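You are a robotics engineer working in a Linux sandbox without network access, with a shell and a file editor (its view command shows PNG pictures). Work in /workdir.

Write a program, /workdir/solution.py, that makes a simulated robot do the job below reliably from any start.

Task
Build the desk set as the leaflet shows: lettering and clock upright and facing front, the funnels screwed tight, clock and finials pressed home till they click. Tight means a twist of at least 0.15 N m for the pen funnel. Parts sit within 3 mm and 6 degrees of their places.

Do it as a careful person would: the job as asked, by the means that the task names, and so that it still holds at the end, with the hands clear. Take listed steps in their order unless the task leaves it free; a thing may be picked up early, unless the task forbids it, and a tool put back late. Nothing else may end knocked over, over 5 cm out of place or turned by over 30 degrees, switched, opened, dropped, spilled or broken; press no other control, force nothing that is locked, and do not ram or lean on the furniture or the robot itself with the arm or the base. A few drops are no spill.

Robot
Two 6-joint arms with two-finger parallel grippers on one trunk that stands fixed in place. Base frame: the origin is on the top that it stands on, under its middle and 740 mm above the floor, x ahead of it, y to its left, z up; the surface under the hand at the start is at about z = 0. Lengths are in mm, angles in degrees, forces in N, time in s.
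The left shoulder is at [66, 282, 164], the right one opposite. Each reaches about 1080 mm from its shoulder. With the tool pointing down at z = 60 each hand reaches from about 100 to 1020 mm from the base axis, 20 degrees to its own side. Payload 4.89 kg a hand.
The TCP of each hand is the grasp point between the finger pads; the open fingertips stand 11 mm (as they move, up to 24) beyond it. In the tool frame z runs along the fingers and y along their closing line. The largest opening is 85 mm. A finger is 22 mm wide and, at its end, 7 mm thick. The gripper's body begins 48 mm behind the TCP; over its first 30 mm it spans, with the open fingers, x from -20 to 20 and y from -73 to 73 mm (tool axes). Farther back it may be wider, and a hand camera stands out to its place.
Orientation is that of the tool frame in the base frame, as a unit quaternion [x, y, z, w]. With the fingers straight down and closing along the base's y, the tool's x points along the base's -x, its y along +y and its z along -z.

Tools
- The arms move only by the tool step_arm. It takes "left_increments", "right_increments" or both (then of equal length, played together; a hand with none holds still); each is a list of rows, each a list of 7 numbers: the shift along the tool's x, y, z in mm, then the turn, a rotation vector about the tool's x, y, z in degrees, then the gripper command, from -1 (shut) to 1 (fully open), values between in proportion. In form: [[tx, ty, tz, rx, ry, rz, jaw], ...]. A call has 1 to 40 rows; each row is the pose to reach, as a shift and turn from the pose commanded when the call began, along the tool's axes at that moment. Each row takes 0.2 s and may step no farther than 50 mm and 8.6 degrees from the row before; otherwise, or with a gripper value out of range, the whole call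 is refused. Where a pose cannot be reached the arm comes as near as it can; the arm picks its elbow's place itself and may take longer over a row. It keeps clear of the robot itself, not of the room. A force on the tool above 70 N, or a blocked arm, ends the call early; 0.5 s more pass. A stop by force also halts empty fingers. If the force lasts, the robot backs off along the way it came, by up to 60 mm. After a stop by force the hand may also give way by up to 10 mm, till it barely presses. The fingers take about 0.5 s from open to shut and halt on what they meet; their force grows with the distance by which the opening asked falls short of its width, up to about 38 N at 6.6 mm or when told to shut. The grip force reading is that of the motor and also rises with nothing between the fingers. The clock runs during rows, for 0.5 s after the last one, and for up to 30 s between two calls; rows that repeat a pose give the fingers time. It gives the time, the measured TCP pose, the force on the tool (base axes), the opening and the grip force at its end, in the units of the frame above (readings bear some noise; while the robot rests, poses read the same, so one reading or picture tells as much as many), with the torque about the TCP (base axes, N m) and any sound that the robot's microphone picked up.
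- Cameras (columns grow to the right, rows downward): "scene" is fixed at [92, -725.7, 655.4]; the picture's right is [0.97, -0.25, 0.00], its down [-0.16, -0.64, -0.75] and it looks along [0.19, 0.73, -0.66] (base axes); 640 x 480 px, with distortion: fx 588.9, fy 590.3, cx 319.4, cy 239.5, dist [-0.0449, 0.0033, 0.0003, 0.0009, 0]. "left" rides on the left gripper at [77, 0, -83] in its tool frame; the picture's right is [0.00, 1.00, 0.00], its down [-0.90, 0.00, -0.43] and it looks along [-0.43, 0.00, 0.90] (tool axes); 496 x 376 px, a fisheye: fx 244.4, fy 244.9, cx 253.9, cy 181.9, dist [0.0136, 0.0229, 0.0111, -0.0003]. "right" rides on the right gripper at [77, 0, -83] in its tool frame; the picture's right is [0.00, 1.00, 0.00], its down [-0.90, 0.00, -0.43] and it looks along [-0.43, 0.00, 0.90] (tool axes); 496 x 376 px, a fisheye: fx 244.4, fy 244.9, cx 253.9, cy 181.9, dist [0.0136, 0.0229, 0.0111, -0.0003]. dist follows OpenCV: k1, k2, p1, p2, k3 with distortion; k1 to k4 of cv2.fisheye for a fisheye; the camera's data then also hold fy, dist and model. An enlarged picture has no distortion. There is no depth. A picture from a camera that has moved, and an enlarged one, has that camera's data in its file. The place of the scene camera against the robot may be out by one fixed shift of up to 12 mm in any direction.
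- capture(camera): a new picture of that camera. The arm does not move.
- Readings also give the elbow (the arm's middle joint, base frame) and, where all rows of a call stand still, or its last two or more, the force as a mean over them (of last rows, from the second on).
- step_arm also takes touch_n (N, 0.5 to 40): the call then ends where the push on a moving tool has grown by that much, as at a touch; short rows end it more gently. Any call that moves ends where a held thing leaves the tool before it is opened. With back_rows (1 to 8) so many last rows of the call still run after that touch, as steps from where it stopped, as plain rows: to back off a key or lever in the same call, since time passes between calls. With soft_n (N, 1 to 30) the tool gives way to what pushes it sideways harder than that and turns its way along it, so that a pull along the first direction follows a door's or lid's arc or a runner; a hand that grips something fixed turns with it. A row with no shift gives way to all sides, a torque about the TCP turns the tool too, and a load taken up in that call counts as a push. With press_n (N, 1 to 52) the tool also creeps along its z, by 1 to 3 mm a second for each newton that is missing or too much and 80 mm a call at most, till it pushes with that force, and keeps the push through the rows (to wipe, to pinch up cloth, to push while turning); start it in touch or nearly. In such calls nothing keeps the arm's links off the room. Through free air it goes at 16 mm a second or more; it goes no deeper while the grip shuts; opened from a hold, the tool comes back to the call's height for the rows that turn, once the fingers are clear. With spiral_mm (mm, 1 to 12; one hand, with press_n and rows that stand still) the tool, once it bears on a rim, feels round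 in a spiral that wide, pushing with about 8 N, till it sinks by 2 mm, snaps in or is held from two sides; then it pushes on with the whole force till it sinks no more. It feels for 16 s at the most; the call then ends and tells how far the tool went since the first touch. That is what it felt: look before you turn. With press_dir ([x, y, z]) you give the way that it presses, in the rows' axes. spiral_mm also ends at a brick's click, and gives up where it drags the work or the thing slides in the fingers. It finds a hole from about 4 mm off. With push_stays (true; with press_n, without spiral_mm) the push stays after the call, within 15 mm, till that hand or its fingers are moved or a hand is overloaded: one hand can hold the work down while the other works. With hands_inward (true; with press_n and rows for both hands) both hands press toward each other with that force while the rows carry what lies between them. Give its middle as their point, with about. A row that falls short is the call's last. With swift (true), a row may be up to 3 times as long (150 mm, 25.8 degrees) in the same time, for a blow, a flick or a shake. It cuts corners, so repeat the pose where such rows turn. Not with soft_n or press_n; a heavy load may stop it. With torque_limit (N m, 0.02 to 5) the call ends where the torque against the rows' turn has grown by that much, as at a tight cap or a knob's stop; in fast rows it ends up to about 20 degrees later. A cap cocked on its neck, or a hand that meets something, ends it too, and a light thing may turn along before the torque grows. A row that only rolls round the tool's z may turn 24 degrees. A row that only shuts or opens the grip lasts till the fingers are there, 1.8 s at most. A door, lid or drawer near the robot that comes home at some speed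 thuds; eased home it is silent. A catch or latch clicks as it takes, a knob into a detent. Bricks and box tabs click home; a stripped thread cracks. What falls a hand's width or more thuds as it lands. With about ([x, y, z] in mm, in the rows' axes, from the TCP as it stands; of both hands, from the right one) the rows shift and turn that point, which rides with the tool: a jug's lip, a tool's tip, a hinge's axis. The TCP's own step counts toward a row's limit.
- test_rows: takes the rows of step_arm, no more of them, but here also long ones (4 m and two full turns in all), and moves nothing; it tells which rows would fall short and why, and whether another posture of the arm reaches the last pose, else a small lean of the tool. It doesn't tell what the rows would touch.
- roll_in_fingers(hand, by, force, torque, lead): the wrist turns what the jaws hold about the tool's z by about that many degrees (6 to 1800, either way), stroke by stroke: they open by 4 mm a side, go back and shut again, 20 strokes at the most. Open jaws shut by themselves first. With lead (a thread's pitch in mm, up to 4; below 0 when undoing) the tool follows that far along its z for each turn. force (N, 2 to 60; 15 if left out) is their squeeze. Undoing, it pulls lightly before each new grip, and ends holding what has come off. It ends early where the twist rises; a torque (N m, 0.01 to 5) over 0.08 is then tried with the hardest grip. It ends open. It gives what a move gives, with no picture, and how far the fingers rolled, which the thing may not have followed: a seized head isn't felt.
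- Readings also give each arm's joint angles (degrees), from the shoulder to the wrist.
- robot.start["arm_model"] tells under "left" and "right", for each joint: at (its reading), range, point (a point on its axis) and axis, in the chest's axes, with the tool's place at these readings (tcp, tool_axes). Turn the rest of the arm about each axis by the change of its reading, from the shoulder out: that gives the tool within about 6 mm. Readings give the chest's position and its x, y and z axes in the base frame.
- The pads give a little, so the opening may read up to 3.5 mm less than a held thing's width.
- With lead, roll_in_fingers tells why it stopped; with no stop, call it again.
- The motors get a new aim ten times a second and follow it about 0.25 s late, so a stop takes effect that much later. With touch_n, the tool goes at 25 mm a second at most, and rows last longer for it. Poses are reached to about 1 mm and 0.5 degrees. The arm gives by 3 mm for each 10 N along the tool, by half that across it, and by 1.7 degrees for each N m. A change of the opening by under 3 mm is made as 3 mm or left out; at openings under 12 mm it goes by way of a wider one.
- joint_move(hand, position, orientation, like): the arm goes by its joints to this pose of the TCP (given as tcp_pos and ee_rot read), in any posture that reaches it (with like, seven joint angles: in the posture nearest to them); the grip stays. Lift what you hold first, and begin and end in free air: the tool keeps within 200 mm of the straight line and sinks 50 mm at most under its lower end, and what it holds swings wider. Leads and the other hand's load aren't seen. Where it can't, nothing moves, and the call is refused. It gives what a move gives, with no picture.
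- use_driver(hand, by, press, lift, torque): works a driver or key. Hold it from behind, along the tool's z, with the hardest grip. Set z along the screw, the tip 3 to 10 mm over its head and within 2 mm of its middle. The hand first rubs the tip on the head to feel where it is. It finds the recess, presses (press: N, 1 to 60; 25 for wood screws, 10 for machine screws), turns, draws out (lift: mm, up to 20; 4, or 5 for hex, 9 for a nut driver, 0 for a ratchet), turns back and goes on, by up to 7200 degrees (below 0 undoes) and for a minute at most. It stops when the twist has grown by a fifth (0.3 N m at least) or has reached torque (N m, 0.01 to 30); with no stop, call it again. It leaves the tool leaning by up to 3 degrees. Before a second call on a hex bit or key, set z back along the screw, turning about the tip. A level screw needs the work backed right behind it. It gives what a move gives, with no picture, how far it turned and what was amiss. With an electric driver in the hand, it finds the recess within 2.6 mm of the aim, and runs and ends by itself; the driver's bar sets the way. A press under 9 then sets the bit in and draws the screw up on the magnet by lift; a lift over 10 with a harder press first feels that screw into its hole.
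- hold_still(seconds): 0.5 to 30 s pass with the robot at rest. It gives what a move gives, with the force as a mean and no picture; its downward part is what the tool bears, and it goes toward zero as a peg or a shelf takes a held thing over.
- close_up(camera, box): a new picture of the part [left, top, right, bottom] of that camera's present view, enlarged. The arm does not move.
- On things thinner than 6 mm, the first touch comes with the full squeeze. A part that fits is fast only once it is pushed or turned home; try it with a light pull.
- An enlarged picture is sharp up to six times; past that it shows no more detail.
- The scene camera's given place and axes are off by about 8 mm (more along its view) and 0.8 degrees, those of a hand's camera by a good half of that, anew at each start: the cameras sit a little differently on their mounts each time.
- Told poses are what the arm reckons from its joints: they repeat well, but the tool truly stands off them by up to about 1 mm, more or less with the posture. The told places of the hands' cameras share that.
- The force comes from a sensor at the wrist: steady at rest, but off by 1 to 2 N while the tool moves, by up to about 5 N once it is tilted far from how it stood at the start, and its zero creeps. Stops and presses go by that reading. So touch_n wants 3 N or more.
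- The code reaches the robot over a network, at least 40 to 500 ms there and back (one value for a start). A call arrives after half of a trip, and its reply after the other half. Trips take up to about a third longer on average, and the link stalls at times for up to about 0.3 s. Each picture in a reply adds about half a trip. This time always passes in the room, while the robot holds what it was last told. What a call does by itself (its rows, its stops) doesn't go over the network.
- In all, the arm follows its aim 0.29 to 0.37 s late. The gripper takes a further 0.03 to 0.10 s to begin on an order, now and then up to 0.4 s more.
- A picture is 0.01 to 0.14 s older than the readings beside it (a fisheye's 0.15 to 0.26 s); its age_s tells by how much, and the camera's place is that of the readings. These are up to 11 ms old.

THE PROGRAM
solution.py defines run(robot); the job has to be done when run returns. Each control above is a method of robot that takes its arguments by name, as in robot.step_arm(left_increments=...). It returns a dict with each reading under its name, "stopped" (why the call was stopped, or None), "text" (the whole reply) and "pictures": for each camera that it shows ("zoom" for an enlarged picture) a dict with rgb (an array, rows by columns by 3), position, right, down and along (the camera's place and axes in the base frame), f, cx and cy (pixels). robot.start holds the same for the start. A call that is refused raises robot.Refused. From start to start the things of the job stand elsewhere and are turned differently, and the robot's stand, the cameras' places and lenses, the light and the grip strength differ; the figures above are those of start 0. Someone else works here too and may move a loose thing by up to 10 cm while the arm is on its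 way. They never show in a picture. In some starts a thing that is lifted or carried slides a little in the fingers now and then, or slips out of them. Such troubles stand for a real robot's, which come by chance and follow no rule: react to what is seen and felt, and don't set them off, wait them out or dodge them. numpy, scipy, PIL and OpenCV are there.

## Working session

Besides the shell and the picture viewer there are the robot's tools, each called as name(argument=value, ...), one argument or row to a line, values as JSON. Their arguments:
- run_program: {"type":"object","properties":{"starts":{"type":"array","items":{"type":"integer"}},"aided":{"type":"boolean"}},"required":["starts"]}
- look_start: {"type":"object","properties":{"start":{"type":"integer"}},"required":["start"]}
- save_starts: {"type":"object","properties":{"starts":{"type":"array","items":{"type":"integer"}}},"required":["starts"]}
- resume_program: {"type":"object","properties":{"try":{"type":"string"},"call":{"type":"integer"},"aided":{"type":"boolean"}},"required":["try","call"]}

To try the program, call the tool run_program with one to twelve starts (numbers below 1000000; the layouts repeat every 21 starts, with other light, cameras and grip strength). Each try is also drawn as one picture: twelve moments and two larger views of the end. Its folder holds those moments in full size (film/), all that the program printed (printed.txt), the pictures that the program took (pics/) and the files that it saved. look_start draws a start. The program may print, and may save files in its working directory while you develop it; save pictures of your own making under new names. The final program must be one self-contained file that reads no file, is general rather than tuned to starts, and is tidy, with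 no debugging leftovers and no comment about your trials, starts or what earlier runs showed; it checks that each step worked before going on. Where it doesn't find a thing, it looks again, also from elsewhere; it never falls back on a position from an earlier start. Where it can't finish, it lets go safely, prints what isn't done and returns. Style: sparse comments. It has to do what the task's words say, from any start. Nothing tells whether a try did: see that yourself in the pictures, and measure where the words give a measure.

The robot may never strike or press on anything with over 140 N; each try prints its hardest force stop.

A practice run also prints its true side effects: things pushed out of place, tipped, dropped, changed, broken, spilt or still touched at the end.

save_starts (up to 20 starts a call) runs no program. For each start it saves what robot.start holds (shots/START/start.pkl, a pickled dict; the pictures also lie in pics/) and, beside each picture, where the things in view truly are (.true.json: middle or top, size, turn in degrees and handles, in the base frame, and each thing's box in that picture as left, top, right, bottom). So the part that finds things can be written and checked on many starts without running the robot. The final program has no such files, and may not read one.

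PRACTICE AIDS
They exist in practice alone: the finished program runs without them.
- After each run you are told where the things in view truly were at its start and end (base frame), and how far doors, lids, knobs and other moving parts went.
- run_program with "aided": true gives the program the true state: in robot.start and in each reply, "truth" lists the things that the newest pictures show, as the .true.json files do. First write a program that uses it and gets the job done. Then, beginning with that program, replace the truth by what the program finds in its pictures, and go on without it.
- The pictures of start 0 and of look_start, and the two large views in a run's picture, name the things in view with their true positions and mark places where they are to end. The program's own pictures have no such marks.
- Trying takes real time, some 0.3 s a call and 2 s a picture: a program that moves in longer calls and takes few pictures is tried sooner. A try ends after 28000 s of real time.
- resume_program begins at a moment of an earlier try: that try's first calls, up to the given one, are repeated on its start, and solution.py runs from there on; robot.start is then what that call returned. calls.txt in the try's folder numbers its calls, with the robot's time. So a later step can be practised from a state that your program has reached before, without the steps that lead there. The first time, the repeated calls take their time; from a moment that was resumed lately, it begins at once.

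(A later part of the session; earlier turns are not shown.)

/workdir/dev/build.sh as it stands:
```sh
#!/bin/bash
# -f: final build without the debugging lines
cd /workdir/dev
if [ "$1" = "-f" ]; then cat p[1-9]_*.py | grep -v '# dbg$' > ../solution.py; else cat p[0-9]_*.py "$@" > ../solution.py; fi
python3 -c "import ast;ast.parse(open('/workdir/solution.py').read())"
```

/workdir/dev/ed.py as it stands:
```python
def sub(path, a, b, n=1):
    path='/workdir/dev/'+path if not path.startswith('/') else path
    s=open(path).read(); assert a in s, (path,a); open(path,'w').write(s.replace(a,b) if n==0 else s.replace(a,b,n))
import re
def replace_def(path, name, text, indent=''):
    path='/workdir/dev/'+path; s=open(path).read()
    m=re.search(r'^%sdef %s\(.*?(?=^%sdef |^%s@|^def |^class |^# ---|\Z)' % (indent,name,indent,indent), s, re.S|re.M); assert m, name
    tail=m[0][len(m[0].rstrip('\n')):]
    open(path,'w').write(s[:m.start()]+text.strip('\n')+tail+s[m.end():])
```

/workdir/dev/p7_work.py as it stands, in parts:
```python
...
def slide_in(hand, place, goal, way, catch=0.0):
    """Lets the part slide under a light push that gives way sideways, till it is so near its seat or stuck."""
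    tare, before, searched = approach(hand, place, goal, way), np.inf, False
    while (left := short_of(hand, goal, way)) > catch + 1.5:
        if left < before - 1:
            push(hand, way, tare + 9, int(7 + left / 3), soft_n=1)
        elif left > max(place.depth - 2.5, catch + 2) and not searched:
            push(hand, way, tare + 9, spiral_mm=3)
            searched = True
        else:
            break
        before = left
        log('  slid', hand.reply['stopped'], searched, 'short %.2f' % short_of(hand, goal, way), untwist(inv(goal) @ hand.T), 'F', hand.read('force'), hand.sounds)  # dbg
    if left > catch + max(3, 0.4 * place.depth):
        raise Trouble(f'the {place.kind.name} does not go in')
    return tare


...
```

```bash
cd /workdir; for s in 060_start103 060_start93 060_start112 059_start87; do echo == $s; awk '/examined clock case/{p=1} /examined clock (left|right)/{exit} p' runs/$s/log.txt | grep -v "reply\|found\|marks\|  base" | cut -c1-190 | sed 's/stopped in row [0-9]* ([a-z]* hand): //; s/; the commanded pose is now the measured one//' | head -42; done
```

```text
== 060_start103
 151   examined clock case right [1.0] [ 0.87  0.5  -0.34]
 151   at [ 403.7  -175.68   10.36] axis [ 0.02 -1.   -0.  ] yaw -179.0 True
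 151 clock case right tilt 55 to [ 390. -160.    0.]
 163   pre-grasp [ 0.44 -0.13 -0.52  0.07  0.03  0.01]
 167   feel  left -0.09 off [-0.55 -0.63  0.07 -0.03 -0.11 -0.01] F [-0.3  0.   0.7] 
 168   width 56.0 44.6 F [-0.2  0.2  0.9]
 171 ckpt 74 held clock case
 181   load [-0.44 -0.04  0.24  0.01  0.16 -0.05] shares [ 0.98  0.89 15.  ] 56.0
 185   feel  left 0.29 off [ 0.08  0.27 -0.41  0.28 -0.08 -0.17] F [-1.1 -0.3  3.4] 
 188 ckpt 81 clock case
 202   examined clock case right [0.97] [ 0.15 -0.79 -0.75]
 202   at [ 390.43 -161.05   43.52] axis [-0. -0.  1.] yaw 20.4 True
 202 clock case right tilt 0 to place
 204   pre-grasp [-0.07  0.06 -0.4  -0.04 -0.02 -0.01]
 209   feel  left 0.15 off [ 0.29 -0.45 -0.15 -0.26  0.09  0.19] F [0.1 0.8 0.8] 
 210   width 56.0 44.6 F [-0.7  0.   3.6]
 213 ckpt 94 held clock case
 218   load [-1.63  0.11  1.74 -0.3  -1.   -0.18] shares [0.53 0.55 8.  ] 56.0
 220   above [-0.02  0.31 -0.52 -0.29 -0.22  0.16] push 0.6
 221   above [ 0.06  0.33 -0.32  0.    0.13  0.17] push 0.5
 224   slid None False short 6.92 [ 0.05  0.3  -6.92  0.    0.13  0.17] F [0.4 0.5 8.2] 
 227   slid None False short 6.92 [ 0.05  0.3  -6.92  0.    0.13  0.17] F [0.1 0.5 8. ] 
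 229 Trying again: the clock case does not go in.
 230 ckpt 105 clock case
 230 ckpt 105 held clock case
 234   load [-0.    0.03 -0.01  0.   -0.01 -0.  ] shares [0.7  0.63 8.  ] 56.0
 236   above [ 1.19  0.25 -0.52 -0.08  0.19 -0.42] push 0.4
 238   above [-0.76 -0.27  0.04 -0.08  0.19  0.15] push -0.1
 240   slid None False short 6.85 [-0.76 -0.12 -6.86  0.01  0.12  0.22] F [0.  0.2 8. ] 
 243   slid None False short 6.85 [-0.66 -0.11 -6.86  0.01  0.12  0.22] F [0.2 0.5 7.6] 
 245 Trying again: the clock case slipped.
 274 ckpt 143 clock case
 311   examined clock case right [0.94] [ 4.15 -0.91  9.06]
 311   at [174.43 -39.79  24.8 ] axis [-0.21  0.92 -0.33] yaw 12.3 False
 311 clock case right tilt 90 to [101.72 -11.71  11.  ]
 321   pre-grasp [ 0.13  0.24 -0.49  0.27 -0.03 -0.06]
 326   feel  left -0.27 off [ 0.52  0.06  0.26 -0.23 -0.11 -0.2 ] F [0.5 0.5 0. ] 
 327   width 56.0 44.6 F [ 0.1  0.7 -0.1]
 330 ckpt 155 held clock case
 348   load [ 0.31  0.11  0.11  0.03  0.06 -0.02] shares [ 0.97  0.87 15.  ] 56.0
 352   feel  left -0.06 off [-0.35 -0.04  0.08 -0.18 -0.01  0.08] F [ 0.2  0.6 -0.1] 
 355 ckpt 164 clock case
== 060_start93
 140   examined clock case right [0.97] [-0.49  0.3  -0.53]
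 140   at [153.93  40.72  10.58] axis [-0.26  0.97 -0.  ] yaw 14.8 True
 140 clock case right tilt 45 to [130. 100.   0.]
 144   pre-grasp [ 0.02  0.17 -0.52  0.1  -0.04  0.02]
 148   feel  left -0.14 off [-0.18 -0.15  0.14 -0.12  0.48  0.01] F [0.6 0.8 1.8] 
 151   width 56.0 43.7 F [0.9 0.9 2. ]
 153   not taken the held thing left the tool 0.0
 156 Trying again: the clock case did not come with the fingers.
 156 ckpt 72 clock case
 168   examined clock case right [0.76] [-9.1  -4.53  0.23]
 168   at [144.86  35.73  10.42] axis [-0.31  0.95  0.  ] yaw 18.3 True
 168 clock case right tilt 45 to [130. 100.   0.]
 172   pre-grasp [ 0.14 -0.75 -0.27  0.05 -0.   -0.  ]
 176   feel  left 0.23 off [-0.72  0.27 -0.22 -0.16 -0.34  0.16] F [0.4 0.  1.3] 
 178   width 56.0 43.4 F [0.  0.3 1.8]
 181 ckpt 84 held clock case
 194   load [ 1.34 -0.04  2.06 -0.1   5.27 -0.03] shares [ 0.77  0.9  15.  ] 56.0
 194 Trying again: the clock case slid in the fingers.
 195 ckpt 89 clock case
 195 ckpt 89 held clock case
 204   load [-0.03 -0.05  0.14 -0.01 -0.01  0.01] shares [ 0.98  0.9  15.  ] 56.0
 206   above [-0.16  0.51  0.31 -0.21  0.08  0.16] push 1.0
 207   above [ 0.35  0.23  0.22  0.05  0.08 -0.23] push -0.5
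 210   slid None False short 7.76 [ 5.27  0.23 -5.71  0.37  0.34 -0.12] F [0.8 1.9 8.1] 
 213   slid None False short 7.76 [ 5.35  0.13 -5.64  0.22  0.19 -0.05] F [ 0.6 -1.6  8. ] 
 220   slid it sank and bears again, or is held from two sides True short 8.06 [ 5.79 -0.25 -5.67  1.18  0.46 -2.75
 222 Trying again: the clock case does not go in.
 223 ckpt 102 clock case
 223 ckpt 102 held clock case
 229   load [ 0.32  0.06  0.26  0.01 -0.02 -0.01] shares [ 0.98  0.89 15.  ] 56.0
 231   above [-0.23  0.4  -0.41 -0.   -0.05 -0.03] push -0.9
 232   above [-0.64  0.38 -0.23 -0.   -0.05 -0.03] push -0.3
 235   slid None False short 7.47 [ 4.63  0.4  -5.87  0.37 -0.3  -0.38] F [0.6 2.5 8. ] 
 237   slid None False short 7.47 [ 4.71  0.31 -5.8   0.37 -0.15 -0.38] F [ 0.9 -0.8 11.1] 
 240 Trying again: the clock case does not go in.
 241 ckpt 113 clock case
 241 ckpt 113 held clock case
 253   load [-0.09 -0.01  0.11 -0.   -0.    0.01] shares [ 0.99  0.9  15.  ] 56.0
 257   feel  left 0.22 off [ 0.28 -0.28 -0.08  0.12 -0.03  0.2 ] F [-1.3 -1.6 -0.9] 
 260 ckpt 121 clock case
 270   examined clock case left [0.46, 1.0, 1.0, 1.0] [ 6.93 -7.79 -1.9 ]
 281   at [136.24  92.45  43.33] axis [-0.  0.  1.] yaw 40.1 True
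== 060_start112
 144   examined clock case right [1.0] [ 0.27 -0.05  0.2 ]
 144   at [ 385.01 -119.53   10.95] axis [-0.44  0.9   0.  ] yaw 26.0 True
 144 clock case right tilt 45 to [ 364. -108.    0.]
 150   pre-grasp [ 0.12 -0.28  0.05  0.05 -0.02 -0.07]
 154   feel  left 0.07 off [ 0.16 -0.11 -0.08 -0.04 -0.11 -0.11] F [ 0.   1.2 -0.1] 
 156   width 56.0 38.0 F [-0.1  1.3  0.3]
 158 ckpt 72 held clock case
 165   load [-20.78  -0.21  23.7   -0.88  -0.72  -0.17] shares [ 0.15  0.88 15.  ] 56.0
 165 Trying again: the clock case slid in the fingers.
 166 ckpt 76 clock case
 166 ckpt 76 held clock case
 175   load [ 1.9  -0.11  2.12  0.04  5.38 -0.23] shares [ 0.66  0.89 15.  ] 56.0
 175 Trying again: the clock case slid in the fingers.
 177 ckpt 82 clock case
 177 ckpt 82 held clock case
 190   load [-0.07 -0.06  0.07  0.01 -0.   -0.01] shares [ 0.97  0.9  15.  ] 56.0
 192   above [-0.33  0.02 -0.01 -0.01  0.26  0.23] push -0.2
 194   above [-0.14 -0.09 -0.24  0.32 -0.25 -0.01] push 0.4
 197   slid None False short 8.00 [ 5.12 -0.7  -6.13 -0.13 -0.25 -0.42] F [-0.7  3.   7.5] 
 199   slid None False short 7.70 [ 5.3  -1.2  -5.57 -0.53 -0.47 -0.68] F [ 0.6  3.1 10.3] 
 216   slid None True short 7.40 [ 3.58 -2.41 -6.62 -1.49 -0.46 -0.06] F [-1.3 -2.3 11.5] 
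 218 Trying again: the clock case does not go in.
 220 ckpt 96 clock case
 220 ckpt 96 held clock case
 222   load [-0.25 -0.04 -0.2   0.15  0.01 -0.17] shares [ 1.   0.9 15. ] 56.0
 226   feel  left 0.19 off [ 0.39  0.08  0.06 -0.27  0.13 -0.32] F [0.1 1.2 2.8] 
 229 ckpt 102 clock case
 245   examined clock case left [0.99] [-7.18 -0.22 -1.4 ]
 245   at [357.48 -82.78  43.24] axis [0. 0. 1.] yaw -99.4 True
 245 clock case left tilt 0 to place
 256   pre-grasp [-0.08 -0.03 -0.27  0.01 -0.02  0.01]
 261   feel  left -0.48 off [ 0.1   0.1   0.48  0.12  0.07 -0.13] F [0.  0.4 0.3] 
 262   width 56.0 37.8 F [ 0.2 -0.3 -0.3]
 265 ckpt 118 held clock case
 268   load [-0.49 -0.29  0.1   0.12 -0.   -0.03] shares [0.92 0.8  8.  ] 56.0
 270   above [-0.23 -0.12 -0.46  0.12 -0.1   0.2 ] push 0.2
 272   above [-0.23  0.18 -0.06  0.    0.48 -0.37] push 0.4
 275   slid None False short 9.16 [-0.43 -0.   -9.16 -0.11  0.59 -0.25] F [1.4 2.2 9.5] 
 277   slid None False short 9.16 [-1.23  0.09 -9.16 -0.12  1.16 -0.14] F [1.  1.6 7.2] 
 284   slid it sank and bears again, or is held from two sides True short -0.24 [-2.93  0.86  0.24  0.46  1.4   0.32
 287   verify clock case [ 0.02  0.92 -0.76  0.26 -0.07 -0.02] share 0.84 cover 0.71
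 287 ckpt 131 clock
== 059_start87
 166   examined clock case left [1.0] [-0.17  0.13 -0.28]
 166   at [270.59  68.04  10.31] axis [-0.09  1.    0.  ] yaw 5.0 True
 166 clock case left tilt 90 to [314.28 -11.71  11.  ]
 171   pre-grasp [-0.04  0.18 -0.18  0.03  0.01 -0.03]
 175   feel  left 0.14 off [-0.32 -0.19 -0.13  0.27 -0.03 -0.25] F [0.  0.6 0.5] 
 178   width 56.0 32.9 F [-0.4  0.5  3.3]
 180 ckpt 77 held clock case
 182   load [-0.72  0.36  0.1  -0.02 -0.02  0.1 ] shares [0.91 0.86 8.  ] 56.0
 187   feel  left 0.85 off [-0.27 -0.29 -0.85  0.12  0.32  0.15] F [-0.2  0.3  0. ] 
 190 ckpt 83 clock case
 201   examined clock case right [1.0] [-0.41  0.13 -0.13]
 201   at [285.47  21.76  11.04] axis [-0.64  0.77  0.  ] yaw 39.9 True
 201 clock case right tilt 55 to [286.  22.   0.]
 206   pre-grasp [-0.02 -0.38 -0.15  0.01  0.01 -0.  ]
 210   feel  left 0.34 off [-0.29  0.07 -0.33  0.04  0.16 -0.02] F [0.6 1.  0.2] 
 212   width 56.0 32.5 F [0.1 1.3 2.8]
 215 ckpt 95 held clock case
 221   load [ 0.09  0.32  0.31  0.07 -0.02 -0.05] shares [ 0.95  0.87 15.  ] 56.0
 225   feel stopped in row 5 ( left 1.03 off [ 0.88 -0.19 -0.54 -0.24  0.17 -0.05] F [ 0.9 -1.8  1.8] 
 229 ckpt 102 clock case
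 247   examined clock case left [1.0] [-0.68  0.74 -1.08]
 247   at [285.34  22.64  43.23] axis [-0. -0.  1.] yaw 100.0 True
 247 clock case left tilt 0 to place
 249   pre-grasp [-0.26  0.36 -0.31  0.02  0.02 -0.01]
 254   feel  left -0.45 off [ 0.81 -0.22  0.44  0.12  0.01  0.26] F [-0.3  0.3  0.8] 
 255   width 56.0 32.6 F [-0.1  0.8  0.4]
 258 ckpt 116 held clock case
 266   load [-1.87  0.2   8.64 -0.18  0.7  -0.02] shares [0.17 0.75 8.  ] 56.0
 266 Trying again: the clock case slid in the fingers.
 268 ckpt 121 clock case
 268 ckpt 121 held clock case
 278   load [ 0.04 -0.   -0.06 -0.01 -0.04  0.01] shares [0.82 0.79 8.  ] 56.0
 280   above [-0.6   0.39  0.31 -0.32 -0.03 -0.26] push 0.2
 282   above [ 0.45 -0.29 -0.3  -0.07  0.42  0.2 ] push 0.5
 284   slid None False short 7.10 [ 0.29 -0.1  -7.1  -0.19  0.42  0.2 ] F [-1.   1.3  9.6] 
 287   slid None False short 7.10 [ 0.29 -0.1  -7.1  -0.19  0.42  0.2 ] F [-0.9  0.4  7.3] 
 289 Trying again: the clock case does not go in.
 291 ckpt 132 clock case
 291 ckpt 132 held clock case
 294   load [-0.02  0.03  0.    0.03 -0.07  0.01] shares [0.83 0.8  8.  ] 56.0
 298   feel  left 0.19 off [ 0.    0.58 -0.16  0.18  0.43 -0.14] F [-0.7  0.5 -0.3] 
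 301 ckpt 138 clock case
```

```bash
cd /workdir; grep -n -A22 "^def places" dev/p*.py | cut -c1-150; for f in runs/0{46,49,50,52,59,60}*/log.txt; do grep -H -B1 "does not go in" $f | grep -v "^--" | sed 's/stopped in row [0-9]* ([a-z]* hand): //; s/; the commanded pose is now the measured one//; s/runs\///; s/\/log.txt//' | cut -c1-130; done | paste - - | awk '{$1=$1};1' | cut -c1-220
```

```text
dev/p6_plan.py:27:def places():
dev/p6_plan.py-28-    """The leaflet's steps, in their order."""
dev/p6_plan.py-29-    case = Place(CASE, shift(*CASE_AT, TOP - 10), 10)
dev/p6_plan.py-30-    clock = Place(CLOCK, case.pose @ CLOCK_IN_CASE, 7.5, [case], Y)
dev/p6_plan.py-31-    pillars = [Place(PILLAR, upright((*at, TOP - 12), 180 * (at[0] > 0)), 12) for at in PILLARS_AT]
dev/p6_plan.py-32-    sign = Place(SIGN, shift(0, PILLARS_AT[0][1], TOP + 4), 36, pillars)
dev/p6_plan.py-33-    finials = [Place(FINIAL, pillar.pose @ shift(z=52), 6, [pillar]) for pillar in pillars]
dev/p6_plan.py-34-    rosettes = [Place(ROSETTE, shift(*at, TOP), STUD_TOP - TOP) for at in STUDS_AT]
dev/p6_plan.py-35-    funnels = [Place(FUNNEL, shift(*at, TOP + 9), STUD_TOP - TOP - 9) for at in STUDS_AT]
dev/p6_plan.py-36-    pens = [Place(PEN, funnel.pose @ shift(z=15), 45, [funnel], sunk=TOP + 69) for funnel in funnels]
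dev/p6_plan.py-37-    return [case, clock, *pillars, sign, *finials, *rosettes, *funnels, *pens]
dev/p6_plan.py-38-
dev/p6_plan.py-39-
dev/p6_plan.py-40-class Load:
dev/p6_plan.py-41-    def __init__(self, thing, pose, width, point):
dev/p6_plan.py-42-        self.thing, self.pose, self.width, self.point = thing, pose, width, point
dev/p6_plan.py-43-        self.down, self.unsure, self.attempts = -(thing.T @ inv(pose))[2, :3], False, 0
dev/p6_plan.py-44-
dev/p6_plan.py-45-    def grip(self):
dev/p6_plan.py-46-        grip = Grip(self.point, self.width, 0, 0)
dev/p6_plan.py-47-        grip.tool = inv(self.pose)
dev/p6_plan.py-48-        return grip
dev/p6_plan.py-49-
046_start22- 235 slid None False short 7.02 [ 0. -0.18 -7.02 -0.17 0.1 -0.29] F [-0.4 0.1 10. ] 046_start22: 237 Trying again: the clock case does not go in.
046_start31- 336 entered short 3.55 0.39610184335030674 046_start31: 340 Trying again: the clock does not go in.
046_start31- 371 entered short 3.89 0.918946828843953 046_start31: 375 Trying again: the clock does not go in.
049_start40- 268 slid None False short 7.49 [-1.07 -0.8 -7.52 0.03 0.98 -0.24] F [-0.6 2.1 7.9] 049_start40: 270 Trying again: the clock case does not go in.
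049_start40- 286 slid None False short 7.36 [-1.87 -0.53 -7.41 -0.05 1.98 -0.11] F [2.2 0.8 6.6] 049_start40: 289 Trying again: the clock case does not go in.
050_start64- 680 slid None True short 6.04 [ 2.03 0.48 -6.05 0.13 -0.43 0.59] F [-0.3 0.4 8.5] 050_start64: 682 Trying again: the finial does not go in.
059_start87- 287 slid None False short 7.10 [ 0.29 -0.1 -7.1 -0.19 0.42 0.2 ] F [-0.9 0.4 7.3] 059_start87: 289 Trying again: the clock case does not go in.
059_start87- 970 slid None True short 10.78 [ -0.46 0.42 -10.78 0.62 1.11 0.47] F [-0.2 -0.7 10.1] 059_start87: 972 Trying again: the rosette does not go in.
060_start103- 227 slid None False short 6.92 [ 0.05 0.3 -6.92 0. 0.13 0.17] F [0.1 0.5 8. ] 060_start103: 229 Trying again: the clock case does not go in.
060_start112- 216 slid None True short 7.40 [ 3.58 -2.41 -6.62 -1.49 -0.46 -0.06] F [-1.3 -2.3 11.5] 060_start112: 218 Trying again: the clock case does not go in.
060_start93- 220 slid it sank and bears again, or is held from two sides True short 8.06 [ 5.79 -0.25 -5.67 1.18 0.46 -2.75] F 060_start93: 222 Trying again: the clock case does not go in.
060_start93- 237 slid None False short 7.47 [ 4.71 0.31 -5.8 0.37 -0.15 -0.38] F [ 0.9 -0.8 11.1] 060_start93: 240 Trying again: the clock case does not go in.
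```

```bash
cd /workdir; cat runs/0{46,49,50,52,59,60}*/log.txt | grep "Trying again" | sed 's/^ *[0-9]* //' | sort | uniq -c | sort -rn; cat runs/0{46,49,50,52,59,60}*/log.txt | grep "  slid .* True short" | sed 's/stopped in row [0-9]* ([a-z]* hand): //; s/; the commanded pose is now the measured one//' | awk '{for(i=1;i<=NF;i++) if($i=="short") printf "%s ", $(i+1)}'
```

```text
     10 Trying again: the clock case slid in the fingers.
      9 Trying again: no rosette is to be seen.
      9 Trying again: no clear way for the left hand.
      8 Trying again: the clock case does not go in.
      7 Trying again: the right hand was stopped on its way: right hand out of reach, approached as far as the arm can.
      7 Trying again: the clock is not where it was.
      6 Trying again: the right hand finds no place to look from.
      6 Trying again: a finger met something at the funnel.
      5 Trying again: the left arm can't take the finial that way.
      5 Trying again: the funnel slid in the fingers.
      5 Trying again: the finial slipped.
      5 Trying again: the finial did not come with the fingers.
      5 Trying again: the clock case is not where it was.
      3 Trying again: there is no way to take the finial.
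      3 Trying again: the sign did not come with the fingers.
      3 Trying again: the rosette slipped.
      3 Trying again: the rosette is not where it was.
      3 Trying again: the pen slid in the fingers.
      3 Trying again: the left hand finds no place to look from.
      3 Trying again: the finial has moved.
      2 Trying again: the seat of the rosette is not where it was.
      2 Trying again: the rosette did not come with the fingers.
      2 Trying again: the funnel slipped.
      2 Trying again: the finial is not where it was.
      2 Trying again: the clock has moved.
      2 Trying again: the clock does not go in.
      2 Trying again: the clock case slipped.
      2 Trying again: the clock case did not come with the fingers.
      2 Trying again: no funnel is to be seen.
      1 Trying again: the sign is not where it was.
      1 Trying again: the rosette slid in the fingers.
      1 Trying again: the rosette does not go in.
      1 Trying again: the pillar slid in the fingers.
      1 Trying again: the pillar did not come with the fingers.
      1 Trying again: the left hand was stopped on its way: left hand out of reach, approached as far as the arm can.
      1 Trying again: the funnel did not come with the fingers.
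      1 Trying again: the finial slid in the fingers.
      1 Trying again: the finial had to be put down.
      1 Trying again: the finial does not go in.
      1 Trying again: the clock slipped.
      1 Trying again: no finial is to be seen.
      1 Trying again: a finger met something at the finial.
      1 Trying again: a finger met something at the clock case.
-0.24 1.09 -0.41 3.92 3.45 -0.72 -0.24 4.41 -0.04 3.45 0.77 -1.85 0.68 -0.08 -0.46 -0.91 -0.23 3.72 -0.10 6.04 0.01 0.07 -0.52 -0.67 4.23 4.58 -0.11 4.05 0.10 0.26 -0.93 0.36 3.92 4.23 0.23 3.87 0.19 0.09 4.00 0.08 10.88 10.78 0.24 0.35 3.60 -1.76 -0.84 -0.59 0.92 1.62 1.62 7.40 -0.24 8.06 -0.31 -0.80 6.70 6.60 -1.07 
```

```bash
cd /workdir; cat > /tmp/e.py <<'E'
import sys; sys.path.insert(0,'dev')
from ed import *
sub('p7_work.py','max(place.depth - 2.5, catch + 2)','max(place.depth - 4.5, catch + 2)')
E
python3 /tmp/e.py; dev/build.sh -f; python3 dev/lint.py solution.py; wc -l solution.py; dev/build.sh
```

```text
2585 lines; over 120: 0 over 130: 0 over 140: 0 max 120
2584 solution.py
```

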